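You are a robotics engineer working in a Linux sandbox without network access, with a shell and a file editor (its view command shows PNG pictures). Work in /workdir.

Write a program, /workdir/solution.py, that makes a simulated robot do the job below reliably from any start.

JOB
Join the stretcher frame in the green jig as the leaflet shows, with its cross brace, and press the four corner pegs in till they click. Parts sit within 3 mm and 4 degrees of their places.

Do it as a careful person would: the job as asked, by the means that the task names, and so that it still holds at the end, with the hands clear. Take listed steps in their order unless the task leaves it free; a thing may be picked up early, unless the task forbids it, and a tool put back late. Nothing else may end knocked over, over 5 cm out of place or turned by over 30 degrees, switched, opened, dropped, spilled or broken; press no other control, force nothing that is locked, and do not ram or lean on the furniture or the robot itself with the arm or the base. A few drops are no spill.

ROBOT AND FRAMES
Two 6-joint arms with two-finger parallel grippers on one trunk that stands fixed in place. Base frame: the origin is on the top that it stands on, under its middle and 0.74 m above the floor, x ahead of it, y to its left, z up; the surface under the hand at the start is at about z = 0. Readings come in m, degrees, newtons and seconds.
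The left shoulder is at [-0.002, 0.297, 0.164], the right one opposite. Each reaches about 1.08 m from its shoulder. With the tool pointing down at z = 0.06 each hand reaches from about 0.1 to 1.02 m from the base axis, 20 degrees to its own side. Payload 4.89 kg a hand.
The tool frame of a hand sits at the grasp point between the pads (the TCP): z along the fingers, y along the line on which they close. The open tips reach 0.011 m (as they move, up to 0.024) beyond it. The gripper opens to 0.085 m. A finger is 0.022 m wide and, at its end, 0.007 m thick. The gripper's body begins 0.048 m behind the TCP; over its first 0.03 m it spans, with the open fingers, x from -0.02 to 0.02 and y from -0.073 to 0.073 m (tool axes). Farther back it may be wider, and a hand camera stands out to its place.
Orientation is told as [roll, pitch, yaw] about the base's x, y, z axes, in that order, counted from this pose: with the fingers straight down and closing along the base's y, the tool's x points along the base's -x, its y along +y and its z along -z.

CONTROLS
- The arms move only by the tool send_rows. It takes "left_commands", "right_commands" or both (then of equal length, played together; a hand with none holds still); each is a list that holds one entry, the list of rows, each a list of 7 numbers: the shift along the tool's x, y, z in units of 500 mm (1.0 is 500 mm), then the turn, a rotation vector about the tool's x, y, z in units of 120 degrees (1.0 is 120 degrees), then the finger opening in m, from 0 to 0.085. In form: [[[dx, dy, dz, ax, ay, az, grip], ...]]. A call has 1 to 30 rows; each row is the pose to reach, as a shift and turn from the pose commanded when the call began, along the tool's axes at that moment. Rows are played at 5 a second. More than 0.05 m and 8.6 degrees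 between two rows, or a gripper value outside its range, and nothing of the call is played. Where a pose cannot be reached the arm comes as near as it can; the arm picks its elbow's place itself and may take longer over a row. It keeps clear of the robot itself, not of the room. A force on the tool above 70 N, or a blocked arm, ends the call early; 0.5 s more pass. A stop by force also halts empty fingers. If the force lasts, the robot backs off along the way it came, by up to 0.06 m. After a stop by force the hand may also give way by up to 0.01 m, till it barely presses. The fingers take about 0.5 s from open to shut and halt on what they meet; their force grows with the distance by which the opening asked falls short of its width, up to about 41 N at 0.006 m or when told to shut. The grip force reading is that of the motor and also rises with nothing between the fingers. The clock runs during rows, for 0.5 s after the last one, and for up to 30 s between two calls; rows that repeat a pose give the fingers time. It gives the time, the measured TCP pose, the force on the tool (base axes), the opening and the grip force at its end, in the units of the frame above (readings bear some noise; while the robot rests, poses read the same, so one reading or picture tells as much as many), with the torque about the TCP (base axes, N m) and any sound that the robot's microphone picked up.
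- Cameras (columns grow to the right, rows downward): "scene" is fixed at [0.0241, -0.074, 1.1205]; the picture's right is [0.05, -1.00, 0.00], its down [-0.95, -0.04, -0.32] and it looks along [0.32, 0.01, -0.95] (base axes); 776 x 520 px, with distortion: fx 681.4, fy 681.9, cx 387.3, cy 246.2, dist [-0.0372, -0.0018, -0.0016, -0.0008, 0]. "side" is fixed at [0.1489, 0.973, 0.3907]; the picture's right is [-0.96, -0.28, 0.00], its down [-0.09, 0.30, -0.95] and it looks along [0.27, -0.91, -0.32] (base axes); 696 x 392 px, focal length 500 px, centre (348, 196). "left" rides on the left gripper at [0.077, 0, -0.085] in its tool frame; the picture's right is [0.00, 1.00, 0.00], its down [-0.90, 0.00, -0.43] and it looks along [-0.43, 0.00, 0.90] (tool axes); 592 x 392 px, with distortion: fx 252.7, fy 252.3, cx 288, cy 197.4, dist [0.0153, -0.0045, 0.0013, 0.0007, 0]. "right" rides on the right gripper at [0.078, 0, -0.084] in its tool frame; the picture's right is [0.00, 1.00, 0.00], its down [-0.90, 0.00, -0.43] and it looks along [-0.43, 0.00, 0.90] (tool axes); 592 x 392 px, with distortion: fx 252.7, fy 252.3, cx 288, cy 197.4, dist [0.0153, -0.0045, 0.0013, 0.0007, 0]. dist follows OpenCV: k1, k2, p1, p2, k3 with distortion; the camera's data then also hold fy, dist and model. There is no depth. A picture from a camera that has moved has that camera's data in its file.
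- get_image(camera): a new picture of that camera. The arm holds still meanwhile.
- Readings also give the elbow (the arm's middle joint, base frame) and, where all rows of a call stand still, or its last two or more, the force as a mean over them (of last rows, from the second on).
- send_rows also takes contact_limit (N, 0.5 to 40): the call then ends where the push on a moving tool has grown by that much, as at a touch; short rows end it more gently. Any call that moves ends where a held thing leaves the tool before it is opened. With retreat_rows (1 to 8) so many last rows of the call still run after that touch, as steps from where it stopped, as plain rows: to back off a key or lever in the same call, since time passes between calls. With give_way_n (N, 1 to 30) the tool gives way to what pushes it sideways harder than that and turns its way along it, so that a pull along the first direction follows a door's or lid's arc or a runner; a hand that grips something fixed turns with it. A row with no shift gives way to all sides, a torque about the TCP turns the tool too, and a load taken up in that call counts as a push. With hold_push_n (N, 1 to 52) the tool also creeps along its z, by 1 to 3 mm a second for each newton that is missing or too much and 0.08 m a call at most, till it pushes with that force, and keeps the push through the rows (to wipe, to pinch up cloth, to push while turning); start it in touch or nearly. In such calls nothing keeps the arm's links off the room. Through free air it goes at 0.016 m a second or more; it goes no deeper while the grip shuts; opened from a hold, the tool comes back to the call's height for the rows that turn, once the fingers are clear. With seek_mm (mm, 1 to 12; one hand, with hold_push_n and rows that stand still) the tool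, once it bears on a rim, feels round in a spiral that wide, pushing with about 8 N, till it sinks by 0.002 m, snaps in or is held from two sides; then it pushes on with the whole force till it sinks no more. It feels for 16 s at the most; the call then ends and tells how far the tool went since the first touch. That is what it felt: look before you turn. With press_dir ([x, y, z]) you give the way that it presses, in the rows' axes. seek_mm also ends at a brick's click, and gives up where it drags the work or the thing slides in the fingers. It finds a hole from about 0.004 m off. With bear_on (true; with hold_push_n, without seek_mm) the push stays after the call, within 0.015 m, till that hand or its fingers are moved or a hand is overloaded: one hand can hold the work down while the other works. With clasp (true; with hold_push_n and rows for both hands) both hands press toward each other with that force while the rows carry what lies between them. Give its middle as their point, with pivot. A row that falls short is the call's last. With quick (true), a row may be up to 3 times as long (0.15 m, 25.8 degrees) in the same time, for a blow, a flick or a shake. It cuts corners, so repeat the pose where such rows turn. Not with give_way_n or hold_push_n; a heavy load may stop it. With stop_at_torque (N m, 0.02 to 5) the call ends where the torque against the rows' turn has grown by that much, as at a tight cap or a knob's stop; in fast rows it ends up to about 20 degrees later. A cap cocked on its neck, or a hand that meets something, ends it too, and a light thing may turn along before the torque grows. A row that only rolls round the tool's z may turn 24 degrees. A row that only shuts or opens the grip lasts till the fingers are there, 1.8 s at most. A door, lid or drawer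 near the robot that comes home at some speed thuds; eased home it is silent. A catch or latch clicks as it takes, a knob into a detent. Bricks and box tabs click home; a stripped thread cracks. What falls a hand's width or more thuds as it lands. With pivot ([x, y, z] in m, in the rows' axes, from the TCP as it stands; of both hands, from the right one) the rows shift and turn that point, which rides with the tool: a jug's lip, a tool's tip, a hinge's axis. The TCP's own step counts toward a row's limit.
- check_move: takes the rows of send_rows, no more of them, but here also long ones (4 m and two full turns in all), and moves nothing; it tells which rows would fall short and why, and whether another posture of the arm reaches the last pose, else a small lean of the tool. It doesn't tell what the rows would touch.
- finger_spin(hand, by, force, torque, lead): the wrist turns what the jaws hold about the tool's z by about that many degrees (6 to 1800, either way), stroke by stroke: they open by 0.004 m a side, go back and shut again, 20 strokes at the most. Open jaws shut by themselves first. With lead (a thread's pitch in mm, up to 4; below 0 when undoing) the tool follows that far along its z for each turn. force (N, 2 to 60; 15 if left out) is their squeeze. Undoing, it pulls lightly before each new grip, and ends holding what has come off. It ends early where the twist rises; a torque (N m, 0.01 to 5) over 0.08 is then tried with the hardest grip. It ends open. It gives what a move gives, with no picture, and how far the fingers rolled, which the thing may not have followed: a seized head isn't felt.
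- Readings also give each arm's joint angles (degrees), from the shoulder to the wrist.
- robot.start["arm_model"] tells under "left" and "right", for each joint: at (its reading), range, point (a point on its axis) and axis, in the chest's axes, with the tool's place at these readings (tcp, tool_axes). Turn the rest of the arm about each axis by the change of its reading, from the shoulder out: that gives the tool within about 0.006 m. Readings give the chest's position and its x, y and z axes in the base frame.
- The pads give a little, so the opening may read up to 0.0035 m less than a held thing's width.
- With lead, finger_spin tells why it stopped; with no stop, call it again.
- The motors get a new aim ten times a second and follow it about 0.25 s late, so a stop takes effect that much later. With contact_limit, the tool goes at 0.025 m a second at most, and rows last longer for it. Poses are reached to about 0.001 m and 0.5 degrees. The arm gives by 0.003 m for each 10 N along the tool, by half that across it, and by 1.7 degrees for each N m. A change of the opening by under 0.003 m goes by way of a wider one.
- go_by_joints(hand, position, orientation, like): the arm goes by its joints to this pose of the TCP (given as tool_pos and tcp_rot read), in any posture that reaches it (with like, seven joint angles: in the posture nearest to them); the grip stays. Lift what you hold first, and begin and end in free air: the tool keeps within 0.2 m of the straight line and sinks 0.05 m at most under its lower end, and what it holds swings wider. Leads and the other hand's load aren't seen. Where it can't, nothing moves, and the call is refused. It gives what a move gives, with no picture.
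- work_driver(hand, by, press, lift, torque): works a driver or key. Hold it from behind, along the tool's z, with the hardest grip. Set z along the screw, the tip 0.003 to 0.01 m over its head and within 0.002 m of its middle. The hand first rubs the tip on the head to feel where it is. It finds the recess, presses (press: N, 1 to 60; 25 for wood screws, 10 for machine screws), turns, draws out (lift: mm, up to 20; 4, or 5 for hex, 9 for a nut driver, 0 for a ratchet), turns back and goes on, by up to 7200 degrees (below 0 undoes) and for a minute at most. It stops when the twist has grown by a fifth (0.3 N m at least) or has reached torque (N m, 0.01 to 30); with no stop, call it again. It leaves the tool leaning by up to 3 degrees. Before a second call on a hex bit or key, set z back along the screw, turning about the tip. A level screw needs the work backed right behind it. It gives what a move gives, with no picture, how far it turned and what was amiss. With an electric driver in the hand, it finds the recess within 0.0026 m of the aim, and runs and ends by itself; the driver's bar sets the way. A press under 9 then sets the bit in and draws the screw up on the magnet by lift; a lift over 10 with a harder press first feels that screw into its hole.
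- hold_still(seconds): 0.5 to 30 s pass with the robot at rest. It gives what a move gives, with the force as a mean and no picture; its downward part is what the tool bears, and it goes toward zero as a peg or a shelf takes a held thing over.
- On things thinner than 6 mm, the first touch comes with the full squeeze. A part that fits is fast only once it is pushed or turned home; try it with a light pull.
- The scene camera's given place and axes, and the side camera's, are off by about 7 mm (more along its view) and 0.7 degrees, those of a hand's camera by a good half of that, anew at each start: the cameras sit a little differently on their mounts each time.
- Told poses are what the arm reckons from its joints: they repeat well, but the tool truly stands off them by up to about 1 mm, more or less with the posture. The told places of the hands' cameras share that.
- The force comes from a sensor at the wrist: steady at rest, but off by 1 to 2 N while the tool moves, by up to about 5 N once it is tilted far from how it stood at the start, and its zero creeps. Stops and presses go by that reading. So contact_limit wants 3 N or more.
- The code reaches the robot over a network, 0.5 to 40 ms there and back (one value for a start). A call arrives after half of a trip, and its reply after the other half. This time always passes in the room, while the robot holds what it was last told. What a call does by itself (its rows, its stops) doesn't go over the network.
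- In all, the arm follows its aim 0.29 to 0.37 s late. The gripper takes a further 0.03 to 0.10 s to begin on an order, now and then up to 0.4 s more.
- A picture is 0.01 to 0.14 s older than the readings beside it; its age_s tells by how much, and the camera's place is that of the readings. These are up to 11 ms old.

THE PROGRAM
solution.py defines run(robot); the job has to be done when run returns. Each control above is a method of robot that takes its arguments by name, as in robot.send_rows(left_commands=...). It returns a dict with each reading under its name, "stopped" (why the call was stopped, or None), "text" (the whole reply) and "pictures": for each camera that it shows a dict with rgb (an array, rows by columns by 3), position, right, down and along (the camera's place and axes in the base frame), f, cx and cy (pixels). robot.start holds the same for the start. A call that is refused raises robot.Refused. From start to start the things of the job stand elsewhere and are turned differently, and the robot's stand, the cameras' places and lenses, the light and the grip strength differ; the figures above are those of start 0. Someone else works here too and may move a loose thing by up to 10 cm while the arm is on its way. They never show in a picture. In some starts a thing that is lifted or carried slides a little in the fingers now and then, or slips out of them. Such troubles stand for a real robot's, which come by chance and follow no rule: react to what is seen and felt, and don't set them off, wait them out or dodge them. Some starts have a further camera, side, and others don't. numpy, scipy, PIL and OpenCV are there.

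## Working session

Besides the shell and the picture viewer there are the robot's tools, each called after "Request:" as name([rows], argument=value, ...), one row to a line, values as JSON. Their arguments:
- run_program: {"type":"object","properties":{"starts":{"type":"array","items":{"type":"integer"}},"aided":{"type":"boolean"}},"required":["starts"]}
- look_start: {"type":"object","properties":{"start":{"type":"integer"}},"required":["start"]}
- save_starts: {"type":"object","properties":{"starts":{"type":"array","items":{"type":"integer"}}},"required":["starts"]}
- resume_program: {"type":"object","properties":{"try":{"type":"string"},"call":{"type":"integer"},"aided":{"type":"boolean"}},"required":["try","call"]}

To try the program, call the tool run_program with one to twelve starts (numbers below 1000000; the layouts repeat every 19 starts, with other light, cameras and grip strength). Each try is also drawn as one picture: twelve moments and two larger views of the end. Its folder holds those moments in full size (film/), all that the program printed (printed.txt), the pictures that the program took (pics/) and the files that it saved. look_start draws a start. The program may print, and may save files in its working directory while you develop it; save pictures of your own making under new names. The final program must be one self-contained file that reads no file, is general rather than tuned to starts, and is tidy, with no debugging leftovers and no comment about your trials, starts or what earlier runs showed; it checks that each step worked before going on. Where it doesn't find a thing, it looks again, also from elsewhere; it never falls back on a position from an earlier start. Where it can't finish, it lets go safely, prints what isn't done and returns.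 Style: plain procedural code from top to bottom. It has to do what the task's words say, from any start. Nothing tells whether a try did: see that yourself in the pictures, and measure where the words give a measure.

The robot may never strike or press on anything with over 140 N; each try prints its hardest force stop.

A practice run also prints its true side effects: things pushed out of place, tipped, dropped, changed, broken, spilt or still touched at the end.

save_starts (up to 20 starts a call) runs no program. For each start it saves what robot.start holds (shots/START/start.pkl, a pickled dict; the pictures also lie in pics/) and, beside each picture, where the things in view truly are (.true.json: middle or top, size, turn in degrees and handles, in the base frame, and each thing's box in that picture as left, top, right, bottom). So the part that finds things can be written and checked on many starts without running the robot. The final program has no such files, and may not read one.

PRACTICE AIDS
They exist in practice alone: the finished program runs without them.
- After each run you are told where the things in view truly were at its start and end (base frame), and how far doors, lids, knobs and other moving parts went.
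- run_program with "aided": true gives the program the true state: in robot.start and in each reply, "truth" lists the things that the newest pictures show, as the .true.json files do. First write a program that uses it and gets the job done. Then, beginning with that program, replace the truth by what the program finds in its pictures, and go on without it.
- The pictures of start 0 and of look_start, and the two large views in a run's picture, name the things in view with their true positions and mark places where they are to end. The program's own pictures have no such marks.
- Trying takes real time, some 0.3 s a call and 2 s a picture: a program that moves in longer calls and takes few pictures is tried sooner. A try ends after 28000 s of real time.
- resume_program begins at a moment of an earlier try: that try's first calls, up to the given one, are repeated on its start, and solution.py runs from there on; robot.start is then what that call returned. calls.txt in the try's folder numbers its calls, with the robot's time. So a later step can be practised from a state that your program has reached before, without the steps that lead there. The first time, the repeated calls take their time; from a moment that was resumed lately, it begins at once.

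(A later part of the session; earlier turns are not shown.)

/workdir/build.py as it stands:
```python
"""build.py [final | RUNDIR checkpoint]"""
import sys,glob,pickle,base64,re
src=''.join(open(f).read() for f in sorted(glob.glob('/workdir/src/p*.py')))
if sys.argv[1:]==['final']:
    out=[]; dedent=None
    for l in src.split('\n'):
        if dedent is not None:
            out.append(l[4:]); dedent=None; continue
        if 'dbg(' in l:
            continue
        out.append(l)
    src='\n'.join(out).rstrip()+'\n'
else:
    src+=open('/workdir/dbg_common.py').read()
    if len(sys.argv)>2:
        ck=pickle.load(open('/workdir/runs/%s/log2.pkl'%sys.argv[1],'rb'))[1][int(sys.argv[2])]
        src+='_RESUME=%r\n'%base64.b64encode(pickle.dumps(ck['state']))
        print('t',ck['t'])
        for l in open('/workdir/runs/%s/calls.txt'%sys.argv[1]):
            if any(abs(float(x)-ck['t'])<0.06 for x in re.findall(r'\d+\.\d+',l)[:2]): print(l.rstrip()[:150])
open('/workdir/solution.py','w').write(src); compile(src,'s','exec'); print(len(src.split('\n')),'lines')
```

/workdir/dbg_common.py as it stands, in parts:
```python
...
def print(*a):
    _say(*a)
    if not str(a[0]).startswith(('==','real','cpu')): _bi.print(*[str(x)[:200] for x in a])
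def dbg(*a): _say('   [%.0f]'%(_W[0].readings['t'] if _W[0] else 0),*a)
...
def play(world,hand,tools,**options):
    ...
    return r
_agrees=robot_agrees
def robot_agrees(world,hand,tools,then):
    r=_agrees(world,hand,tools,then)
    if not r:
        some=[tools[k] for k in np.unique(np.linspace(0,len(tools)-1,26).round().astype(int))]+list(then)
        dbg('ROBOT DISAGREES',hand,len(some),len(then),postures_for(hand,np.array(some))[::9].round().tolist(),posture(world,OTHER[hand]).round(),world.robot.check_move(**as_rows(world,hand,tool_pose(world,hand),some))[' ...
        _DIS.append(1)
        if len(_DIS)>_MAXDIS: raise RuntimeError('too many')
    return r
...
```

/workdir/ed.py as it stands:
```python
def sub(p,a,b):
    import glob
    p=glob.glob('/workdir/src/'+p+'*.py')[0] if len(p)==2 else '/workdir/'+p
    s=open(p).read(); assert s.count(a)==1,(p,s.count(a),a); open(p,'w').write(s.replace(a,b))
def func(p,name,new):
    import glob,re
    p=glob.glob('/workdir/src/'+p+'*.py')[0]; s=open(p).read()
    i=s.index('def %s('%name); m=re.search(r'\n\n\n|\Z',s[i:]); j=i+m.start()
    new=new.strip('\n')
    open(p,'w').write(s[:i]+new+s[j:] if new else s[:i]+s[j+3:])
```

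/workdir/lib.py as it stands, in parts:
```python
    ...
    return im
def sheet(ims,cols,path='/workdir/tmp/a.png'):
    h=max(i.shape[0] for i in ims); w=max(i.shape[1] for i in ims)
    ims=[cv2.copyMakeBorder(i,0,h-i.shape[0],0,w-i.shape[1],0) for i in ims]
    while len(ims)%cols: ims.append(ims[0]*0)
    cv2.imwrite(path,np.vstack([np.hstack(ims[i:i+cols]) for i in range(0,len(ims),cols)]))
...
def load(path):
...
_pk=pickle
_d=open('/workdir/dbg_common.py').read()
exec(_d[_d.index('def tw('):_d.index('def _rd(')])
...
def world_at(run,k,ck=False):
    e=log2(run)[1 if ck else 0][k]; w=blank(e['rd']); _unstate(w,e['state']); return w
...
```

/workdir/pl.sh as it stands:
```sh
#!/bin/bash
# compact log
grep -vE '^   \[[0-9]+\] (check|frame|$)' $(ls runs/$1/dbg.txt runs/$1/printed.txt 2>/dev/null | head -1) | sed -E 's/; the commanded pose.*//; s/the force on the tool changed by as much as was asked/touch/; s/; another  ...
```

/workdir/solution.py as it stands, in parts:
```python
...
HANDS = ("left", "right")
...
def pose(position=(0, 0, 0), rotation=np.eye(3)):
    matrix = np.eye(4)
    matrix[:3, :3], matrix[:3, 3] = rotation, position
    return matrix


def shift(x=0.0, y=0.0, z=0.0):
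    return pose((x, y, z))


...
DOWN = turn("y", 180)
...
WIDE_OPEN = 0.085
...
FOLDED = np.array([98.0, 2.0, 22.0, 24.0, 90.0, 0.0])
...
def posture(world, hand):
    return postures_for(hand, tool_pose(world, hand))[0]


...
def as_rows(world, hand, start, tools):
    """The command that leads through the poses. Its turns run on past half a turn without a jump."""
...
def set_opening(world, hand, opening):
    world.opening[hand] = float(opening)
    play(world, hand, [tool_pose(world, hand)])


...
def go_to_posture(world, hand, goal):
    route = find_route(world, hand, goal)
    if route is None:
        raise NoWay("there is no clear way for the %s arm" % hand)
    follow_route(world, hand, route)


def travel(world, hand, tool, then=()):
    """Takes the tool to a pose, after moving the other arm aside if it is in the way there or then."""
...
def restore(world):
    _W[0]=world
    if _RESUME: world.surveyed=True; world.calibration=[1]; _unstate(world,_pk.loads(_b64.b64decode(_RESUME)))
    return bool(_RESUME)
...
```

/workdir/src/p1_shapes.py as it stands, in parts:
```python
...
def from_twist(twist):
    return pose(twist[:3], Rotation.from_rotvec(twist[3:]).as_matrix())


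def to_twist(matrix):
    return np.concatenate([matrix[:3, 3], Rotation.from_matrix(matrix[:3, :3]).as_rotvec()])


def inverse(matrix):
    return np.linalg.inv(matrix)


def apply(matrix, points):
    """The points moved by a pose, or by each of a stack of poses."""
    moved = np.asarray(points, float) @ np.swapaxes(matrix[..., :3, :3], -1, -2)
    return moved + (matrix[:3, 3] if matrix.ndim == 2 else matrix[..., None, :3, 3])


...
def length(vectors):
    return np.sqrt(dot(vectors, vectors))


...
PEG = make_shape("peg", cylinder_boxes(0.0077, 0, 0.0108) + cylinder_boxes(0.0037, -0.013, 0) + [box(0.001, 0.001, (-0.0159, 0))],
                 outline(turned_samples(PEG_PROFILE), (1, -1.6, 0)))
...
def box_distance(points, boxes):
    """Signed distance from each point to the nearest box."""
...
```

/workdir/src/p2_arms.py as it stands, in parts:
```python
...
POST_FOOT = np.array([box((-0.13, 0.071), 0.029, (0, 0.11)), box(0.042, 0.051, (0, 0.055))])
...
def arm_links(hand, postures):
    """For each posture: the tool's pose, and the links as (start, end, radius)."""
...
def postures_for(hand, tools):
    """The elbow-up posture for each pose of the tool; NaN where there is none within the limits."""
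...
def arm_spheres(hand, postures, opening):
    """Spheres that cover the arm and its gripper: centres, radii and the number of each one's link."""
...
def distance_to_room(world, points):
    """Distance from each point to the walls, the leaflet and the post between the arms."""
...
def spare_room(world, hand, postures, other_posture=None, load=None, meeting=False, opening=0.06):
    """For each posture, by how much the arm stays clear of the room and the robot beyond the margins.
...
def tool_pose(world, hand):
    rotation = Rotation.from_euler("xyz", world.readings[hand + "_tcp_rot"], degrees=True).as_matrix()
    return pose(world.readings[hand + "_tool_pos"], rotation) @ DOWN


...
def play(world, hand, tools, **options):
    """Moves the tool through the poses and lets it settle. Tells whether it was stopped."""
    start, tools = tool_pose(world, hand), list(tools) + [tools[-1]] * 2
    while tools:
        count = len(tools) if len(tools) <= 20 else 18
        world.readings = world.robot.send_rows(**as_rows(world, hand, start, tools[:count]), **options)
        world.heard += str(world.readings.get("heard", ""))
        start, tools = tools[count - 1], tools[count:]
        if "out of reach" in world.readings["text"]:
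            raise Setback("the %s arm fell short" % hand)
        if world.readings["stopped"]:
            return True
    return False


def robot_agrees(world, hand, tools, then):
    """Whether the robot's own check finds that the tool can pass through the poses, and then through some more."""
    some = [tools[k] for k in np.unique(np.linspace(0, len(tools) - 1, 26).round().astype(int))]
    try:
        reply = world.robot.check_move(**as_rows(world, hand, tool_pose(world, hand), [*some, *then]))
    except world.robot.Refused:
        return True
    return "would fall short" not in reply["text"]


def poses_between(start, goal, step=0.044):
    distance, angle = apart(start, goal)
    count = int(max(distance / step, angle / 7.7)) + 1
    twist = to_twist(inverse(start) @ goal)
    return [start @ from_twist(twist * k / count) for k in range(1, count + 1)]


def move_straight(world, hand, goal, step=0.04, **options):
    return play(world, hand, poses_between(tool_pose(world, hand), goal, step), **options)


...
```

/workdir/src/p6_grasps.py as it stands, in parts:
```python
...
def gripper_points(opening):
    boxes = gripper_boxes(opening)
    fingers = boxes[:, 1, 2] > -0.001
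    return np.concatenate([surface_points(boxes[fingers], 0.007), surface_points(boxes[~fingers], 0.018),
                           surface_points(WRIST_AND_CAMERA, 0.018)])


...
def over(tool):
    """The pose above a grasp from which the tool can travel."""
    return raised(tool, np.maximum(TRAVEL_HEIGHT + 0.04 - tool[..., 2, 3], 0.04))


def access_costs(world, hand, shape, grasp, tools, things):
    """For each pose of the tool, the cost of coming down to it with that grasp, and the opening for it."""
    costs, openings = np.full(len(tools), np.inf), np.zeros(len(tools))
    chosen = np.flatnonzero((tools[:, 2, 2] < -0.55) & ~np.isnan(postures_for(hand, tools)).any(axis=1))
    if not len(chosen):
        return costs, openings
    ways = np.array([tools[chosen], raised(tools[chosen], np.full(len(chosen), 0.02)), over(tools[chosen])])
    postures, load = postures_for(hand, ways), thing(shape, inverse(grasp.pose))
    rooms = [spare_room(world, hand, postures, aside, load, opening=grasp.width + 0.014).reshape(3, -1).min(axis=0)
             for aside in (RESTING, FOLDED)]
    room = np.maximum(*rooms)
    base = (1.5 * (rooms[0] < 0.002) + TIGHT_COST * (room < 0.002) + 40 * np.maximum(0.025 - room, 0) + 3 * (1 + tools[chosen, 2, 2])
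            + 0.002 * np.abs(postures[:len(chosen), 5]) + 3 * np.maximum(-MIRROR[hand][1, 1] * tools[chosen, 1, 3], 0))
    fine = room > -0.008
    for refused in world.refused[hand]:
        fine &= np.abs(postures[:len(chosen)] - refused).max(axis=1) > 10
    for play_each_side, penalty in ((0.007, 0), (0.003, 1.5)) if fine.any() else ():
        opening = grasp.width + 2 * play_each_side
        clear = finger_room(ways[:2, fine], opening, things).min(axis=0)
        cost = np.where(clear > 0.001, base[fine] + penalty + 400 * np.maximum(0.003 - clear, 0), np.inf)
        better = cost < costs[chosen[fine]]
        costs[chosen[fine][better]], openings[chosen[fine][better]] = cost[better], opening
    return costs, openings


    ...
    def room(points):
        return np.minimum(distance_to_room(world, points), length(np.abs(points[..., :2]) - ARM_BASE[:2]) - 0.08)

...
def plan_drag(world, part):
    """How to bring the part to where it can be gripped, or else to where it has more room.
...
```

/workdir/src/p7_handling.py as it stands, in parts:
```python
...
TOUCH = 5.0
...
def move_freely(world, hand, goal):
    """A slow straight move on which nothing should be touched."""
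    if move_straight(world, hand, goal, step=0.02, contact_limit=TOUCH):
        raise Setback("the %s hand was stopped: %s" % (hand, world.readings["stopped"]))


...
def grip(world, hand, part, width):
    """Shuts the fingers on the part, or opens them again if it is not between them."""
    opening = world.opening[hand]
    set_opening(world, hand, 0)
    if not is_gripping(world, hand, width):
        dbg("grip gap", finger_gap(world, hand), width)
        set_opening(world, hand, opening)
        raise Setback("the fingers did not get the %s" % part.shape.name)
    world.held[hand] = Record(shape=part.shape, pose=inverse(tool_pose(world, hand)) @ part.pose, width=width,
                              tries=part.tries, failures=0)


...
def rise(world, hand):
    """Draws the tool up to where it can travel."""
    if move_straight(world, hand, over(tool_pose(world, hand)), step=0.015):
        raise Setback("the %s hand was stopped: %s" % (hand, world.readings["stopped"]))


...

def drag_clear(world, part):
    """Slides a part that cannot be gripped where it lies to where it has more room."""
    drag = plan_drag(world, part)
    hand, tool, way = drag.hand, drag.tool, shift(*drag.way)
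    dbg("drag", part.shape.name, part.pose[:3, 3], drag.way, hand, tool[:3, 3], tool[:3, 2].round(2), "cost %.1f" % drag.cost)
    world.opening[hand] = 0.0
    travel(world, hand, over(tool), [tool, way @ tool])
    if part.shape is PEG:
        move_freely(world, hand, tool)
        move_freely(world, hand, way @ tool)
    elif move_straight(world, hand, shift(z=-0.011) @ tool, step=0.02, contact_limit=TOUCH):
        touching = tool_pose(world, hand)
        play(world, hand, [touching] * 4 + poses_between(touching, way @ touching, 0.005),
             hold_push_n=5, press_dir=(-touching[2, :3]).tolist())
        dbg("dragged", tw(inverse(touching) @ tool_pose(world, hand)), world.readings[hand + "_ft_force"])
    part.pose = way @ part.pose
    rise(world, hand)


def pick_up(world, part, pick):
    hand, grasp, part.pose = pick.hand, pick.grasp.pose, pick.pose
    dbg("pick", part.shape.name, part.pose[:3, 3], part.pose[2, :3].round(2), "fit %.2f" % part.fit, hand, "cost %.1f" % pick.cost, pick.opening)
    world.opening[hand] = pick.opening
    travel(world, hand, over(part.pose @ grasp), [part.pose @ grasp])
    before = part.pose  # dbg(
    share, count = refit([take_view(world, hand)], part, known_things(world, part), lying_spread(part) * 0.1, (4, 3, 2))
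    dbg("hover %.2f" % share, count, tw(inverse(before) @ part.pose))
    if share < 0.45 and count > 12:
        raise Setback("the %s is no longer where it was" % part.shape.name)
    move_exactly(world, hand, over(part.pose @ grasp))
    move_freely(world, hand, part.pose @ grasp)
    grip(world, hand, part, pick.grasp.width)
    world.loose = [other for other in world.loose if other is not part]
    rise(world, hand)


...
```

```bash
cd /workdir; cat > tmp/t7.py <<'EOF'
from lib import *
import re
d=pickle.load(open('/workdir/runs/023_start43/probe.pkl','rb'))
w=world_at('022_start43',29,True)
rows=[]
for other,T,text in d:
    m=re.search(r'row (\d+): the arm would meet (the robot.s body|the other arm)',text)
    if not m: continue
    k=int(m[1])-9
    if k<1: continue
    t=T[k]; P=postures_for('left',t)
    c,r,n=arm_spheres('left',P,0.022); c=c[0]
    pts=apply(t,gripper_points(0.022)); rho=length(pts[:,:2]-(0.06,-0.42)); i=rho.argmin()
    rs=length(c[:,:2]-(0.06,-0.42))-r; rs[n==8]=9; j=rs.argmin()
    post=box_distance(pts,POST_FOOT); ps=distance_to_room(w,c)-r; ps[n==8]=9
    rows.append((m[2][4:9],rho[i],pts[i,2],apply(inverse(t),pts[i]),rs[j],c[j,2],n[j],post.min(),ps.min(),n[ps.argmin()],spare_room(w,'left',P,other,opening=0.022)[0]))
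for x in sorted(rows,key=lambda x:(x[0],x[1])):
    if x[1]<0.2: print(x[0],'grip rho %.3f z %.3f'%x[1:3],x[3].round(3),'| link rho %.3f z %.2f n%d | post %.3f %.3f n%d | room %.3f'%x[4:])
print(np.round(sorted([x[-1] for x in rows if x[1]>=0.2]),3))
EOF
python tmp/t7.py
```

```text
other grip rho 0.057 z 0.127 [ 0.102 -0.022 -0.078] | link rho 0.116 z 0.11 n7 | post 0.271 0.032 n3 | room -0.034
other grip rho 0.058 z 0.135 [-0.02  -0.065 -0.031] | link rho 0.082 z 0.19 n7 | post 0.282 0.023 n3 | room -0.033
other grip rho 0.059 z 0.127 [ 0.102  0.022 -0.078] | link rho 0.111 z 0.11 n7 | post 0.294 0.030 n3 | room -0.033
other grip rho 0.060 z 0.147 [ 0.102  0.022 -0.122] | link rho 0.119 z 0.27 n6 | post 0.267 0.021 n3 | room -0.036
other grip rho 0.061 z 0.127 [ 0.102 -0.007 -0.078] | link rho 0.122 z 0.11 n7 | post 0.265 0.038 n3 | room -0.039
other grip rho 0.063 z 0.182 [ 0.02  -0.065 -0.09 ] | link rho 0.069 z 0.33 n6 | post 0.213 0.025 n3 | room -0.030
other grip rho 0.064 z 0.147 [ 0.102  0.022 -0.122] | link rho 0.123 z 0.27 n6 | post 0.186 0.034 n3 | room -0.033
other grip rho 0.066 z 0.135 [ 0.02  -0.065 -0.031] | link rho 0.097 z 0.19 n7 | post 0.259 0.020 n3 | room -0.021
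other grip rho 0.066 z 0.260 [-0.038  0.038 -0.16 ] | link rho 0.075 z 0.34 n6 | post 0.208 0.030 n3 | room -0.037
other grip rho 0.066 z 0.147 [ 0.102  0.007 -0.122] | link rho 0.123 z 0.27 n6 | post 0.269 0.023 n3 | room -0.038
other grip rho 0.067 z 0.190 [ 0.02  -0.065 -0.09 ] | link rho 0.079 z 0.34 n6 | post 0.228 0.026 n3 | room -0.033
other grip rho 0.067 z 0.137 [-0.02  -0.065 -0.031] | link rho 0.099 z 0.18 n7 | post 0.247 0.032 n3 | room -0.021
other grip rho 0.068 z 0.182 [ 0.02  -0.065 -0.09 ] | link rho 0.086 z 0.33 n6 | post 0.239 0.022 n3 | room -0.021
other grip rho 0.070 z 0.190 [-0.02  -0.065 -0.09 ] | link rho 0.091 z 0.34 n6 | post 0.187 0.038 n3 | room -0.021
other grip rho 0.071 z 0.192 [-0.02   0.065 -0.09 ] | link rho 0.096 z 0.19 n7 | post 0.250 0.023 n3 | room -0.021
other grip rho 0.071 z 0.190 [ 0.007 -0.065 -0.09 ] | link rho 0.091 z 0.34 n6 | post 0.232 0.022 n3 | room -0.022
other grip rho 0.072 z 0.190 [ 0.02   0.065 -0.09 ] | link rho 0.095 z 0.34 n6 | post 0.200 0.043 n3 | room -0.017
other grip rho 0.073 z 0.182 [ 0.02   0.065 -0.09 ] | link rho 0.090 z 0.33 n6 | post 0.187 0.036 n3 | room -0.017
other grip rho 0.073 z 0.125 [ 0.02   0.065 -0.031] | link rho 0.095 z 0.19 n7 | post 0.232 0.025 n3 | room -0.019
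other grip rho 0.076 z 0.136 [-0.007 -0.065 -0.046] | link rho 0.100 z 0.18 n7 | post 0.233 0.021 n3 | room -0.016
other grip rho 0.084 z 0.005 [-0.011 -0.011  0.024] | link rho 0.082 z 0.11 n7 | post 0.279 0.019 n3 | room -0.033
other grip rho 0.091 z 0.185 [-0.038 -0.023 -0.16 ] | link rho 0.087 z 0.27 n6 | post 0.191 0.014 n3 | room -0.025
other grip rho 0.092 z 0.185 [-0.038 -0.023 -0.16 ] | link rho 0.087 z 0.27 n6 | post 0.195 0.014 n3 | room -0.025
other grip rho 0.093 z 0.185 [-0.038 -0.023 -0.16 ] | link rho 0.087 z 0.27 n6 | post 0.197 0.014 n3 | room -0.025
robot grip rho 0.046 z 0.219 [ 0.102 -0.007 -0.078] | link rho 0.100 z 0.18 n7 | post 0.278 0.047 n3 | room -0.039
robot grip rho 0.055 z 0.137 [-0.02  -0.065 -0.031] | link rho 0.092 z 0.18 n7 | post 0.286 0.037 n3 | room -0.028
robot grip rho 0.065 z 0.085 [-0.011  0.019  0.024] | link rho 0.092 z 0.18 n7 | post 0.289 0.035 n3 | room -0.032
robot grip rho 0.066 z 0.060 [ 0.02   0.065 -0.031] | link rho 0.097 z 0.11 n7 | post 0.309 0.019 n3 | room -0.019
robot grip rho 0.067 z 0.091 [-0.011 -0.019  0.024] | link rho 0.117 z 0.17 n7 | post 0.288 0.065 n3 | room -0.028
robot grip rho 0.069 z 0.137 [-0.02   0.065 -0.031] | link rho 0.100 z 0.18 n7 | post 0.209 0.056 n3 | room -0.020
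robot grip rho 0.071 z 0.085 [-0.011  0.011  0.024] | link rho 0.096 z 0.18 n7 | post 0.288 0.043 n3 | room -0.026
robot grip rho 0.074 z 0.147 [ 0.102 -0.022 -0.122] | link rho 0.091 z 0.27 n6 | post 0.208 0.016 n3 | room -0.027
robot grip rho 0.075 z 0.091 [-0.011  0.011  0.024] | link rho 0.123 z 0.17 n7 | post 0.273 0.068 n3 | room -0.021
robot grip rho 0.080 z 0.091 [-0.011 -0.011  0.024] | link rho 0.127 z 0.17 n7 | post 0.136 0.048 n6 | room -0.016
robot grip rho 0.080 z 0.060 [-0.02   0.065 -0.031] | link rho 0.110 z 0.11 n7 | post 0.166 0.035 n3 | room -0.005
robot grip rho 0.081 z 0.086 [-0.02   0.065 -0.061] | link rho 0.099 z 0.27 n6 | post 0.220 0.018 n3 | room -0.013
robot grip rho 0.084 z 0.115 [-0.02  -0.065 -0.09 ] | link rho 0.107 z 0.27 n6 | post 0.212 0.019 n3 | room -0.005
robot grip rho 0.085 z 0.060 [ 0.02  -0.065 -0.031] | link rho 0.115 z 0.11 n7 | post 0.183 0.036 n3 | room -0.000
robot grip rho 0.086 z 0.071 [-0.02   0.065 -0.046] | link rho 0.095 z 0.27 n6 | post 0.176 0.020 n3 | room -0.017
robot grip rho 0.086 z 0.042 [-0.02  -0.043 -0.012] | link rho 0.092 z 0.11 n7 | post 0.280 0.023 n3 | room -0.023
robot grip rho 0.086 z 0.115 [-0.02  -0.065 -0.09 ] | link rho 0.107 z 0.27 n6 | post 0.188 0.022 n3 | room -0.005
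robot grip rho 0.086 z 0.086 [-0.02   0.065 -0.061] | link rho 0.099 z 0.27 n6 | post 0.182 0.022 n3 | room -0.013
robot grip rho 0.087 z 0.042 [-0.02  -0.043 -0.012] | link rho 0.096 z 0.11 n7 | post 0.209 0.027 n3 | room -0.019
robot grip rho 0.088 z 0.115 [-0.02  -0.065 -0.09 ] | link rho 0.107 z 0.27 n6 | post 0.190 0.021 n3 | room -0.005
robot grip rho 0.088 z 0.042 [-0.02  -0.043 -0.012] | link rho 0.096 z 0.11 n7 | post 0.233 0.027 n3 | room -0.019
robot grip rho 0.090 z 0.115 [-0.02  -0.065 -0.09 ] | link rho 0.111 z 0.27 n6 | post 0.180 0.024 n3 | room -0.001
robot grip rho 0.090 z 0.005 [-0.011  0.015  0.024] | link rho 0.090 z 0.11 n7 | post 0.231 0.027 n3 | room -0.025
robot grip rho 0.091 z 0.042 [-0.02  -0.031 -0.012] | link rho 0.093 z 0.11 n7 | post 0.211 0.027 n3 | room -0.022
robot grip rho 0.091 z 0.115 [-0.007 -0.065 -0.09 ] | link rho 0.111 z 0.27 n6 | post 0.176 0.025 n3 | room -0.002
[-0.023]
```

```bash
cd /workdir; grep PLAY-SHORT runs/025_start43/dbg.txt | head -1 | cut -c1-520; cat > tmp/t8.py <<'EOF'
from lib import *
w=world_at('025_start43',1,True)
T0=tool_pose(w,'left'); print(T0[:3,3])
for z in (0.108,0.09,0.07,0.05,0.029):
    t=T0.copy(); t[2,3]=z; P=postures_for('left',t)
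    c,r,n=arm_spheres('left',P,0.0); c=c[0]
    pts=apply(t,gripper_points(0.0)); rho=length(pts[:,:2]-(0.06,-0.42)); i=rho.argmin()
    d=distance_to_room(w,c)-r
    print(z,P.round(),'rho %.3f z %.3f'%(rho[i],pts[i,2]),[ '%.3f'%d[n==k].min() for k in range(2,9)])
    print('   ',[(a[0].round(3).tolist()) for a,b,_ in arm_links('left',P)[1][3:]])
EOF
python tmp/t8.py; sed -n '/^5[3-9][0-9] \|^[0-9] \|^[0-9][0-9] /p' runs/025_start43/calls.txt | head -0; grep -n "89[0-9]\.\|88[0-9]\." runs/025_start43/calls.txt
```

```text
PLAY-SHORT t: 894.7 | left_tool_pos: [0.1367, -0.3211, 0.0898] | left_tcp_rot: [-0.3, -30.0, -134.8] | left_ft_force: [-0.5, 0.5, 0.0] | left_moment: [-0.04, -0.08, 0.03] | left_finger_gap: 0.0 | left_grip_force: 28.3 | left_joint angles: [64.6, 35.5, 0.0, 90.3, 136.5, 61.8, -67.6] | left_elbow: [0.1589, 0.1941, 0.5101] | left hand out of reach, approached as far as the arm can: row 2 (row 2: the arm would meet the robot's body; short by 0.021 m and 0.0 degrees) | right_tool_pos: [-0.1108, -0.1664, 0.705] | right_t
[ 0.1367 -0.3211  0.0898]
0.108 [[ 65.  34.  90. 134.  62. -68.]] rho 0.103 z 0.093 ['0.087', '0.070', '0.199', '0.165', '0.155', '0.246', '0.235']
    [[0.148, 0.199, 0.516], [0.156, 0.202, 0.516], [0.309, -0.087, 0.299], [0.174, -0.134, 0.296], [0.228, -0.231, 0.331]]
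0.09 [[ 65.  35.  90. 137.  62. -68.]] rho 0.103 z 0.075 ['0.083', '0.067', '0.198', '0.163', '0.153', '0.242', '0.233']
    [[0.152, 0.191, 0.51], [0.159, 0.194, 0.51], [0.309, -0.087, 0.281], [0.174, -0.134, 0.278], [0.228, -0.231, 0.313]]
0.07 [[ 65.  37.  91. 139.  62. -68.]] rho 0.103 z 0.055 ['0.080', '0.063', '0.196', '0.161', '0.150', '0.238', '0.232']
    [[0.156, 0.182, 0.503], [0.163, 0.186, 0.503], [0.309, -0.087, 0.261], [0.174, -0.134, 0.258], [0.228, -0.231, 0.293]]
0.05 [[ 65.  39.  92. 141.  62. -68.]] rho 0.103 z 0.035 ['0.076', '0.059', '0.194', '0.158', '0.148', '0.234', '0.230']
    [[0.16, 0.173, 0.495], [0.168, 0.177, 0.495], [0.309, -0.087, 0.241], [0.174, -0.134, 0.238], [0.228, -0.231, 0.273]]
0.029 [[ 65.  41.  92. 144.  62. -68.]] rho 0.103 z 0.014 ['0.072', '0.056', '0.193', '0.148', '0.137', '0.230', '0.228']
    [[0.165, 0.163, 0.486], [0.172, 0.167, 0.486], [0.309, -0.087, 0.22], [0.174, -0.134, 0.217], [0.228, -0.231, 0.252]]
581:581 883.0 s check_move
582:582 887.2 s send_rows
583:583 891.5 s send_rows
584:584 893.1 s send_rows
585:585 894.7 s send_rows
586:586 896.2 s hold_still
587:587 897.9 s send_rows
588:588 898.1 s check_move
```

```bash
cd /workdir; cat > tmp/t7.py <<'EOF'
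from lib import *
import re
d=pickle.load(open('/workdir/runs/023_start43/probe.pkl','rb'))
G=gripper_points(0.022)
bad=[];ok=[]
for other,T,text in d:
    m=re.search(r'row (\d+): the arm would meet (the robot.s body|the other arm)',text)
    if m:
        k=int(m[1])-9
        if k<1: continue
        if 'robot' in m[2]: bad.append(apply(T[k],G)-(0.06,-0.42,0))
        ok.append(apply(T[k-1],G)-(0.06,-0.42,0))
    elif 'every' in text: ok.append(apply(T[-1],G)-(0.06,-0.42,0))
bad=[b for b in bad if length(b[:,:2]).min()<0.2]; ok=[b for b in ok if length(b[:,:2]).min()<0.2]
print(len(bad),len(ok))
import matplotlib; matplotlib.use('Agg'); import matplotlib.pyplot as plt
f,ax=plt.subplots(2,3,figsize=(16,10)); ax=ax.ravel()
for a,(lo,hi) in zip(ax,((0,0.02),(0.02,0.04),(0.04,0.06),(0.06,0.08),(0.08,0.1),(0.1,0.12))):
    for S,c in ((bad,'r'),(ok,'g')):
        P=np.concatenate(S); P=P[(P[:,2]>lo)&(P[:,2]<=hi)]; a.plot(P[:,0],P[:,1],c+'.',ms=2)
    a.set_xlim(-0.06,0.16); a.set_ylim(-0.06,0.16); a.set_aspect('equal'); a.set_title(str((lo,hi))); a.grid()
    a.add_patch(plt.Circle((0,0),0.075,fill=False)); a.plot(0.0636,0.081,'b*')
plt.savefig('tmp/a.png',dpi=80)
EOF
python tmp/t7.py
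```

```text
25 110Traceback (most recent call last):
  File "/workdir/tmp/t7.py", line 16, in <module>
    import matplotlib; matplotlib.use('Agg'); import matplotlib.pyplot as plt
    ^^^^^^^^^^^^^^^^^
ModuleNotFoundError: No module named 'matplotlib'
```

```bash
cd /workdir; python - <<'EOF'
s=open('tmp/t7.py').read(); s=s[:s.index('import matplotlib')]
s+='''
ims=[]
for lo,hi in ((0,0.02),(0.02,0.04),(0.04,0.06),(0.06,0.08),(0.08,0.1),(0.1,0.12)):
    im=np.full((440,440,3),255,np.uint8); px=lambda x,y:(int((x+0.06)*2000),int(440-(y+0.06)*2000))
    for S,c in ((bad,(0,0,255)),(ok,(0,160,0))):
        P=np.concatenate(S); P=P[(P[:,2]>lo)&(P[:,2]<=hi)]
        for p in P: cv2.circle(im,px(*p[:2]),1,c,-1)
    cv2.circle(im,px(0,0),150,(0,0,0),1); cv2.circle(im,px(0,0),200,(200,200,200),1); cv2.circle(im,px(0.0636,0.081),4,(255,0,0),-1); cv2.putText(im,str((lo,hi)),(5,430),0,0.6,(0,0,0),1); ims.append(im)
sheet(ims,3)
'''
open('tmp/t7.py','w').write(s)
EOF
python tmp/t7.py
```

```text
25 110
```

View /workdir/tmp/a.png

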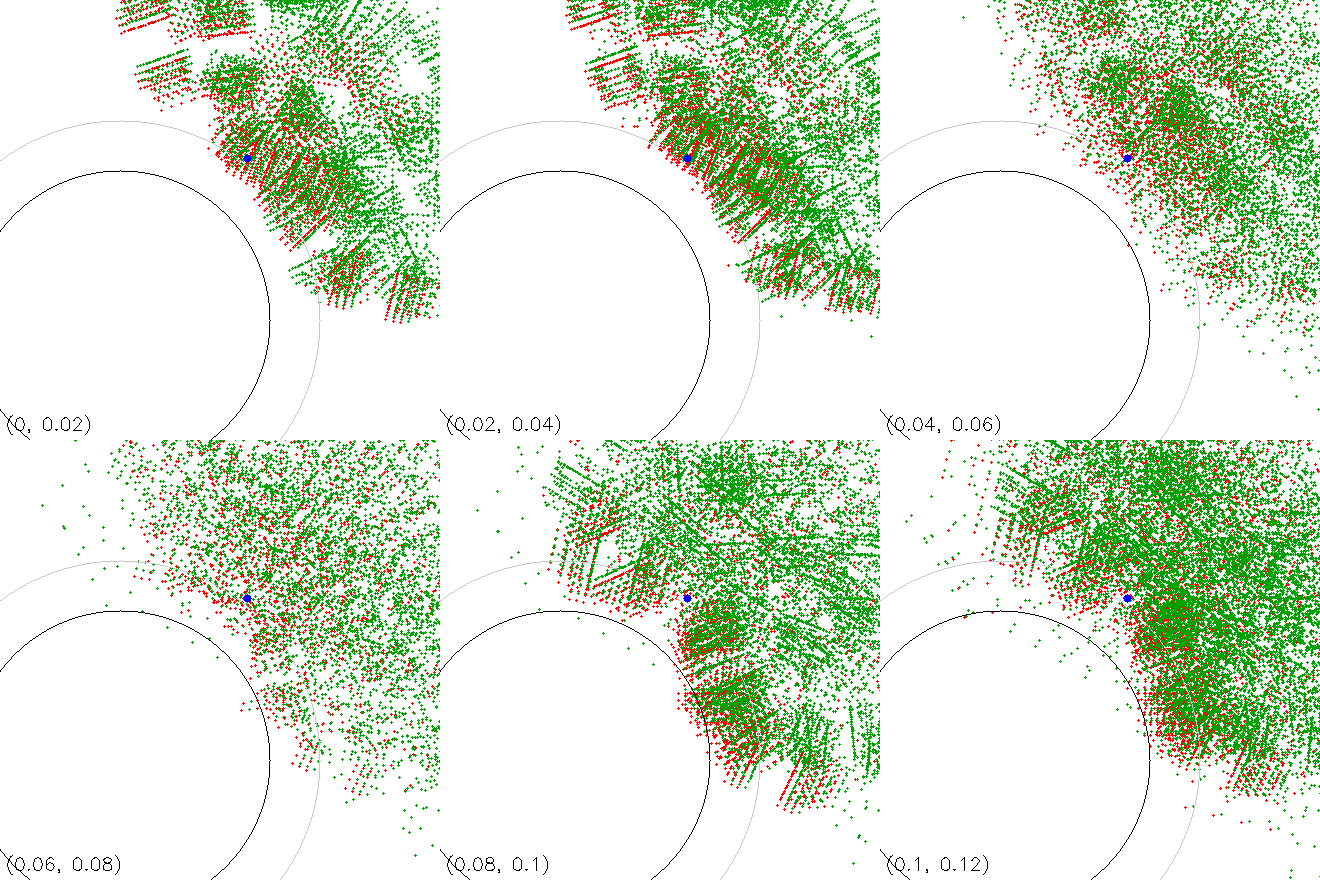

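```bash
cd /workdir; python build.py 022_start43 29; cat >> solution.py <<'EOF'

def run(robot):
    world = Record(robot=robot, readings=robot.start, opening=dict.fromkeys(HANDS, WIDE_OPEN),
                   held=dict.fromkeys(HANDS), heard="", joined=[], loose=[], lost=[], room_margin=0.035,
                   refused={hand: [] for hand in HANDS}, calibration=[], surveyed=False, frame_in_doubt=False)
    restore(world)
    R=pose(rotation=Rotation.from_euler('xyz',[0,-30,-135],degrees=True).as_matrix())@DOWN
    T=shift(0.1363,-0.3212,0.029)@R
    world.opening['left']=0.0
    travel(world,'left',shift(0.03,0.03,0.08)@T)
    if posture(world,'right')[0]<90: go_to_posture(world,'right',FOLDED)
    for opening in (0.0,0.085):
        set_opening(world,'left',opening)
        print('opening',opening)
        for r in (-0.02,-0.01,0,0.005,0.01,0.02):
            s=''
            for z in (0.08,0.06,0.05,0.04,0.03,0.02,0.01,0):
                text=robot.check_move(**as_rows(world,'left',tool_pose(world,'left'),[shift(r*0.7,r*0.7,z)@T]))['text']
                s+=' .' if 'every' in text else ' B' if 'body' in text else ' O'
            text=robot.check_move(**as_rows(world,'left',tool_pose(world,'left'),[shift(r*0.7,r*0.7,z)@T for z in (0.08,0.06,0.04,0.02,0)]))['text']
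            print(r,s,text[:130])
EOF
```

```text
t 849.2
529 849.2 s send_rows
2085 lines
```

Request:
resume_program(try="022_start43", call=529)

```text
start 43: the program ran to its end; ended at 861 s after 114 calls; force stops 0; side effects: none; picture: runs/026_start43/film.png
truly, at the start (base frame, m): stretcher jig middle [0.293, 0.002, 0.028], turned 179.0 degrees; long stretcher bar middle [0.359, 0.25, 0.023], turned 0.0 degrees; short stretcher bar middle [0.359, -0.154, 0.023], turned 0.0 degrees; long stretcher bar middle [0.256, 0.322, 0.023], turned -176.0 degrees; short stretcher bar middle [0.491, -0.382, 0.009], turned -176.0 degrees; cross brace middle [0.401, 0.457, 0.021], turned -52.0 degrees; corner peg middle [0.229, -0.403, 0.014], turned 83.0 degrees; corner peg middle [0.198, -0.148, 0.014], turned 76.0 degrees; corner peg middle [0.139, -0.309, 0.008], turned 27.0 degrees; corner peg middle [0.512, -0.31, 0.028], turned -42.0 degrees
truly, at the end (base frame, m): stretcher jig middle [0.293, 0.002, 0.028], turned 179.0 degrees; long stretcher bar middle [0.295, 0.087, 0.043], turned -1.0 degrees; short stretcher bar middle [0.405, -0.001, 0.043], turned 89.0 degrees; long stretcher bar middle [0.292, -0.084, 0.043], turned -1.0 degrees; short stretcher bar middle [0.181, 0.004, 0.043], turned 89.0 degrees; cross brace middle [0.293, 0.002, 0.043], turned 89.0 degrees; corner peg middle [0.406, 0.085, 0.049], turned -172.0 degrees; corner peg middle [0.184, 0.09, 0.05], turned 105.0 degrees; corner peg middle [0.139, -0.309, 0.008], turned 27.0 degrees; corner peg middle [0.403, -0.086, 0.05], turned -8.0 degrees; stretcher work board middle [0.359, 0.048, 0.016], turned -90.0 degrees
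opening 0.0
-0.02  . B B B B B B B left hand would fall short: row 2, 3, 4, 5 (row 2: the arm would meet the robot's body; short by 0.014 m and 0.0 degrees; no clear
-0.01  . B B B B B B . left hand would fall short: row 2, 3, 4, 5 (row 2: the arm would meet the robot's body; short by 0.009 m and 0.0 degrees; another 
0  . . . . . B . . left hand would fall short: row 3, 4, 5 (row 3: the arm would meet the robot's body; short by 0.023 m and 0.0 degrees; another pos
0.005  . . . . . . . . every row is in reach
0.01  . . . . . . . . every row is in reach
0.02  . . . . . . . . every row is in reach
opening 0.085
-0.02  . . . . . . . . every row is in reach
-0.01  . . . . . . . . every row is in reach
0  . . . . . . . . every row is in reach
0.005  . . . . . . . . every row is in reach
0.01  . . . . . . . . every row is in reach
0.02  . . . . . . . . every row is in reach
```

```bash
cd /workdir; cat > tmp/e8.py <<'EOF'
from ed import *
func('p2','robot_agrees','''
def robot_agrees(world, hand, tools, then):
    """Whether the robot's own check finds that the tool can pass through the poses, and then go on to one or two more."""
    some = [tools[k] for k in np.unique(np.linspace(0, len(tools) - 1, 30 - 5 * len(then)).round().astype(int))]
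    for goal in then:
        some += [some[-1] @ from_twist(to_twist(inverse(some[-1]) @ goal) * k / 5) for k in range(1, 6)]
    try:
        reply = world.robot.check_move(**as_rows(world, hand, tool_pose(world, hand), some))
    except world.robot.Refused:
        return True
    return "would fall short" not in reply["text"]
''')
sub('p2','''        if "out of reach" in world.readings["text"]:
''','''        if "out of reach" in world.readings["text"]:
            world.refused[hand].append(postures_for(hand, goal)[0])
''')
sub('p2','''    start, tools = tool_pose(world, hand), list(tools) + [tools[-1]] * 2
''','''    start, goal, tools = tool_pose(world, hand), tools[-1], list(tools) + [tools[-1]] * 2
''')
sub('p6','''        fine &= np.abs(postures[:len(chosen)] - refused).max(axis=1) > 10''','''        fine &= ~(np.abs(postures[:len(chosen)] - refused).max(axis=1) < 10)''')
func('p7','drag_clear','''
def drag_clear(world, part):
    """Slides a part that cannot be gripped where it lies to where it has more room."""
    drag = plan_drag(world, part)
    hand, start, way = drag.hand, drag.tool, shift(*drag.way)
    dbg("drag", part.shape.name, part.pose[:3, 3], drag.way, hand, start[:3, 3], start[:3, 2].round(2), "cost %.1f" % drag.cost)
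    set_opening(world, hand, 0)
    travel(world, hand, over(start), [start, way @ start])
    if part.shape is PEG:
        move_freely(world, hand, start)
        move_straight(world, hand, way @ start, step=0.01, contact_limit=8)
    elif move_straight(world, hand, shift(z=-0.011) @ start, step=0.02, contact_limit=TOUCH):
        start = tool_pose(world, hand)
        play(world, hand, [start] * 4 + poses_between(start, way @ start, 0.005),
             hold_push_n=5, press_dir=(-start[2, :3]).tolist())
    dbg("dragged", (tool_pose(world, hand) - start)[:3, 3], world.readings[hand + "_ft_force"])
    part.pose = shift(*(tool_pose(world, hand) - start)[:2, 3]) @ part.pose
    rise(world, hand)
''')
sub('p7','''    world.opening[hand] = pick.opening
''','''    set_opening(world, hand, pick.opening)
''')
sub('p8','''    world.opening[hand] = 0.0
''','''    set_opening(world, hand, 0)
''')
sub('dbg_common.py','''        some=[tools[k] for k in np.unique(np.linspace(0,len(tools)-1,26).round().astype(int))]+list(then)''','''        some=[tools[k] for k in np.unique(np.linspace(0,len(tools)-1,26).round().astype(int))]+list(then)''')
EOF
python tmp/e8.py; grep -n "world.opening\[" src/*.py
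```

```text
src/p2_arms.py:174:        rows.append([*(moved / 0.5).tolist(), *(np.degrees(turned) / 120).tolist(), world.opening[hand]])
src/p2_arms.py:228:    world.opening[hand] = float(opening)
src/p2_arms.py:290:    postures, opening = postures_for(hand, [tool, *then]), world.held[hand].width if world.held[hand] else world.opening[hand]
src/p4_room.py:104:        if world.opening[hand] < WIDE_OPEN:
src/p7_handling.py:24:    opening = world.opening[hand]
src/p7_handling.py:148:    world.opening[taker] = meeting.width + 0.014
```

```bash
cd /workdir; python build.py 022_start43 29
```

```text
t 849.2
529 849.2 s send_rows
2088 lines
```

Request:
resume_program(try="022_start43", call=529)

```text
start 43: the program ran to its end; ended at 1070 s after 116 calls; force stops 0; side effects: none; picture: runs/027_start43/film.png
truly, at the start (base frame, m): stretcher jig middle [0.293, 0.002, 0.028], turned 179.0 degrees; long stretcher bar middle [0.359, 0.25, 0.023], turned 0.0 degrees; short stretcher bar middle [0.359, -0.154, 0.023], turned 0.0 degrees; long stretcher bar middle [0.256, 0.322, 0.023], turned -176.0 degrees; short stretcher bar middle [0.491, -0.382, 0.009], turned -176.0 degrees; cross brace middle [0.401, 0.457, 0.021], turned -52.0 degrees; corner peg middle [0.229, -0.403, 0.014], turned 83.0 degrees; corner peg middle [0.198, -0.148, 0.014], turned 76.0 degrees; corner peg middle [0.139, -0.309, 0.008], turned 27.0 degrees; corner peg middle [0.512, -0.31, 0.028], turned -42.0 degrees
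truly, at the end (base frame, m): stretcher jig middle [0.293, 0.002, 0.028], turned 179.0 degrees; long stretcher bar middle [0.295, 0.087, 0.043], turned -1.0 degrees; short stretcher bar middle [0.404, -0.001, 0.043], turned 89.0 degrees; long stretcher bar middle [0.291, -0.084, 0.043], turned -1.0 degrees; short stretcher bar middle [0.181, 0.004, 0.043], turned 89.0 degrees; cross brace middle [0.293, 0.002, 0.043], turned 89.0 degrees; corner peg middle [0.406, 0.085, 0.05], turned -173.0 degrees; corner peg middle [0.184, 0.09, 0.05], turned 105.0 degrees; corner peg middle [0.18, -0.081, 0.049], turned 174.0 degrees; corner peg middle [0.402, -0.086, 0.05], turned -8.0 degrees; stretcher leaflet middle [0.631, 0.029, 0.133], turned -90.0 degrees
The frame is joined, and its four pegs are pressed home.
```

```bash
cd /workdir; ./pl.sh 027_start43 200 | grep -v DISAGREES | head -40; grep -c DISAG runs/027_start43/dbg.txt; ./pl.sh 022_start54 150 | grep -A12 "== ck 1[6-9] "| head -50; python build.py 022_start54 20
```

```text
== ck 0 t 849.2 cpu 0 pics 0 joined 8 loose 1 {}
 [863] pick peg [ 0.1391 -0.3104 0.0077] [-1. -0. 0.] fit 0.99 left cost 21.7 0.03
 [874] hover 1.00 40 mm [ 0. 0. -0.9] deg [ 0. -0. -0.]
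== ck 1 t 886.2 cpu 3 pics 3 joined 8 loose 0 {'left': 'peg'}
 [886] held 3 [0.83 0.64 0.74 0.67 0.32] 12 mm [-0.7 -0.7 -0.5] deg [ 0.1 -0.3 -0.2]
 [886] put down at [0.4088 0.1972 0.0216] [-1. -0. 0.]
== ck 2 t 899.2 cpu 5 pics 4 joined 8 loose 1 {}
 [910] drag peg [0.409 0.1972 0.0217] [-0.0607 -0.0349 0. ] left [0.4281 0.2081 0.0407] [ 0. 0. -1.] cost 1.1
 [940] dragged [-0.0609 -0.0344 -0.0003] [0.5, -0.7, 1.0]
== ck 3 t 942.4 cpu 23 pics 6 joined 8 loose 1 {}
 [952] pick peg [0.3468 0.1642 0.0217] [-1. -0. -0.] fit 0.92 right cost 1.3 0.022
 [976] hover 1.00 42 mm [-0. 1.2 0.3] deg [-0.1 -0. 0. ]
== ck 4 t 986.6 cpu 28 pics 9 joined 8 loose 0 {'right': 'peg'}
 [987] held 9 [0.88 0.78 0.73 0.78 0.69] 10 mm [ 0.2 0.6 -0.1] deg [-0.1 -0.2 0.1]
 [987] meet [0.2648 0.0625 0.1417] [[ 60. 5. 120. 137. 104. 20.]] [[ 8. 14. 119. 66. 45. 8.]]
 [1003] held 10 [0.7 0.58 0.58 0.64 0.54] 12 mm [ 0. -0. -0.1] deg [ 0. -0.1 -0. ]
 [1003] taker sees [ 0.67 33. ] mm [-0.7 -0. -0.4] deg [ 0.1 -0.6 -0. ]
 [1007] taker sees [ 0.85 36. ] mm [ 0.4 -0.2 -0.1] deg [-0. -0.5 0. ]
 [1010] forces [-0.9, 2.2, -0.3] [1.7, -1.6, 0.8]
== ck 5 t 1022.2 cpu 30 pics 13 joined 8 loose 0 {'left': 'peg'}
 [1022] held 13 [0.93 0.78 0.73 0.75 0.81] 23 mm [-0.3 0.4 -0.3] deg [-0.1 0.3 0.1]
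 [1022] place left [0.111 0.0855 0.018 ] cost 0.2 0.03 [[ 62. 14. 118. 132. 90. 0.]]
 [1029] held 14 [0.93 0.77 0.74 0.67 0.81] 23 mm [ 0. 0. -0.1] deg [ 0. 0. -0.]
 [1031] held 15 [0.82 0.68 0.56 0.73 0.73] 26 mm [-0.1 -0. 0.1] deg [-0. -0.3 -0. ]
 [1031] correction mm [ 1.5 -0.6 -0.7] deg [-0.1 0.4 0.2]
 [1041] lowered [0.1 0.1 2.9] [0.5, -1.4, -1.1] [0.16, 0.07, 0.0] stopped in row 8 ( None
 [1053] lowered [ 0.7 -0.7 7.5] [-0.1, -1.2, 2.9] [0.07, 0.02, -0.02] stopped in row 10 snap
== ck 6 t 1054.9 cpu 31 pics 16 joined 9 loose 0 {}
 [1066] jig 16 [0.2919 0.0023 0.034 ] 178.7 [ 0.84 318. ]
== ck 7 t 1066.4 cpu 32 pics 18 joined 9 loose 0 {}
The frame is joined, and its four pegs are pressed home.
real 286 {'check_move': (19, 9), 'send_rows': (79, 228), 'get_image': (18, 18)} 04:02:29
cpu 31.792739119000004 pics 18
0
== ck 16 t 460.9 cpu 44 pics 55 joined 3 loose 5 {}
 [477] pick short bar [ 0.3066 -0.3452 0.009 ] [ 0. -0. 1.] fit 0.89 left cost 1.3 0.046
 [493] hover 0.94 62 mm [ 0.8 0.6 -0. ] deg [-0. -0. -0.1]
== ck 17 t 505.2 cpu 51 pics 58 joined 3 loose 4 {'left': 'short bar'}
 [505] held 58 [0.9 0.85 0.78 0.83 0.75] 45 mm [0.6 0. 0.5] deg [ 0.4 -0.8 -0. ]
 [505] place left [-0.111 0. 0.009] cost 0.1 0.046 [[ 52. -6. 142. 135. 90. -31.]]
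 [509] held 59 [0.88 0.83 0.82 0.71 0.67] 45 mm [-0.3 -0.2 -0.2] deg [-0. 0.7 -0.1]
 [512] held 60 [0.95 0.9 0.88 0.74 0.9 ] 48 mm [0. 0. 0.] deg [-0. -0.3 -0.1]
 [512] correction mm [ 0.4 -0.2 -0.6] deg [0.3 0.1 0.2]
 [522] lowered [ 0.1 -0.5 -0.5] [-0.7, 0.6, 2.9] [-0.26, -0.05, 0.02] None None
 [534] lowered [ 0.3 -0.1 8.1] [0.2, -0.3, 1.2] [0.02, -0.01, 0.04] stopped in row 10 None
== ck 18 t 535.1 cpu 52 pics 61 joined 4 loose 4 {}
 [547] jig 61 [0.2653 0.0869 0.034 ] 7.1 [ 0.87 313. ]
== ck 19 t 546.6 cpu 53 pics 63 joined 4 loose 4 {}
 [604] found short bar [ 0.4758 -0.0009 0.0171] [-0.01 0.65 0.76] 0.78
== ck 20 t 604.2 cpu 67 pics 72 joined 4 loose 5 {}
 [616] drag short bar [ 0.4777 -0.0001 0.0155] [0.0247 0.0247 0. ] left [ 0.4727 -0.0001 0.0579] [ 0.21 -0. -0.98]
Setback: there is no clear way for the left arm.
== ck 21 t 616.0 cpu 89 pics 74 joined 4 loose 5 {}
 [645] drag short bar [ 0.4774 -0.0001 0.0156] [0.0193 0.0052 0. ] left [0.4727 0.0011 0.058 ] [ 0.2 -0.05 -0.98]
Setback: there is no clear way for the left arm.
== ck 22 t 645.0 cpu 113 pics 76 joined 4 loose 5 {}
 [674] drag short bar [0.4775 0.0001 0.0156] [0.0303 0.0175 0. ] left [ 0.4727 -0.0012 0.058 ] [ 0.2 0.05 -0.98]
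Setback: there is no clear way for the left arm.
== ck 23 t 674.3 cpu 137 pics 78 joined 4 loose 5 {}
 [704] drag short bar [0.4773 0. 0.0157] [0.0247 0.0247 0. ] right [0.4773 0. 0.0564] [ 0. 0. -1.]
t 604.2
355 604.2 s send_rows
356 604.2 s get_image
2088 lines
```

Request:
resume_program(try="022_start54", call=356)

```text
start 54: the program crashed; ended at 2774 s after 1162 calls; force stops 0; side effects: none; picture: runs/028_start54/film.png
truly, at the start (base frame, m): stretcher jig middle [0.265, 0.087, 0.028], turned -173.0 degrees; long stretcher bar middle [0.286, 0.276, 0.023], turned 177.0 degrees; short stretcher bar middle [0.361, -0.102, 0.023], turned 3.0 degrees; long stretcher bar middle [0.39, 0.39, 0.023], turned 13.0 degrees; short stretcher bar middle [0.307, -0.345, 0.009], turned -176.0 degrees; cross brace middle [0.315, 0.517, 0.009], turned 179.0 degrees; corner peg middle [0.135, -0.254, 0.014], turned 150.0 degrees; corner peg middle [0.244, -0.168, 0.028], turned 21.0 degrees; corner peg middle [0.305, -0.169, 0.028], turned -105.0 degrees; corner peg middle [0.483, -0.201, 0.014], turned 114.0 degrees; stretcher leaflet middle [0.586, 0.116, 0.133], turned -90.0 degrees; stretcher work board middle [0.309, 0.098, 0.016], turned -90.0 degrees
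truly, at the end (base frame, m): stretcher jig middle [0.265, 0.087, 0.028], turned -173.0 degrees; long stretcher bar middle [0.275, 0.002, 0.043], turned 7.0 degrees; short stretcher bar middle [0.481, -0.001, 0.009], turned 91.0 degrees; long stretcher bar middle [0.254, 0.172, 0.043], turned 7.0 degrees; short stretcher bar middle [0.154, 0.073, 0.043], turned 97.0 degrees; cross brace middle [0.265, 0.087, 0.043], turned -83.0 degrees; corner peg middle [0.135, -0.254, 0.014], turned 150.0 degrees; corner peg middle [0.244, -0.168, 0.028], turned 21.0 degrees; corner peg middle [0.305, -0.169, 0.028], turned -105.0 degrees; corner peg middle [0.483, -0.201, 0.014], turned 114.0 degrees; stretcher work board middle [0.309, 0.098, 0.016], turned -90.0 degrees; stretcher leaflet middle [0.592, 0.116, 0.133], turned -89.0 degrees
PLAY left 9 short by [0.015  0.2534] joints [37.3, 25.1, 0.0, 112.2, 146.9, 97.5, 36.6] other [ -8. -12. 104.  92.  90.   0.] 
   None
Setback: a short bar cannot be found.
Setback: a short bar cannot be found.
Setback: a short bar cannot be found.
Setback: a short bar cannot be found.
Setback: a short bar cannot be found.
Traceback (most recent call last):
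  File "solution.py", line 2082, in run
    try: _run(_Timed(robot))
         ~~~~^^^^^^^^^^^^^^^
  File "solution.py", line 1972, in run
    checkpoint(world)  # dbg(
    ~~~~~~~~~~^^^^^^^
  File "solution.py", line 2041, in checkpoint
    if len(_CK)>_MAXSTALL and len(_CK[-_MAXSTALL]['state']['joined'])>=len(world.joined): raise RuntimeError('stalled')
                                                                                          ^^^^^^^^^^^^^^^^^^^^^^^^^^^^^
RuntimeError: stalled
```

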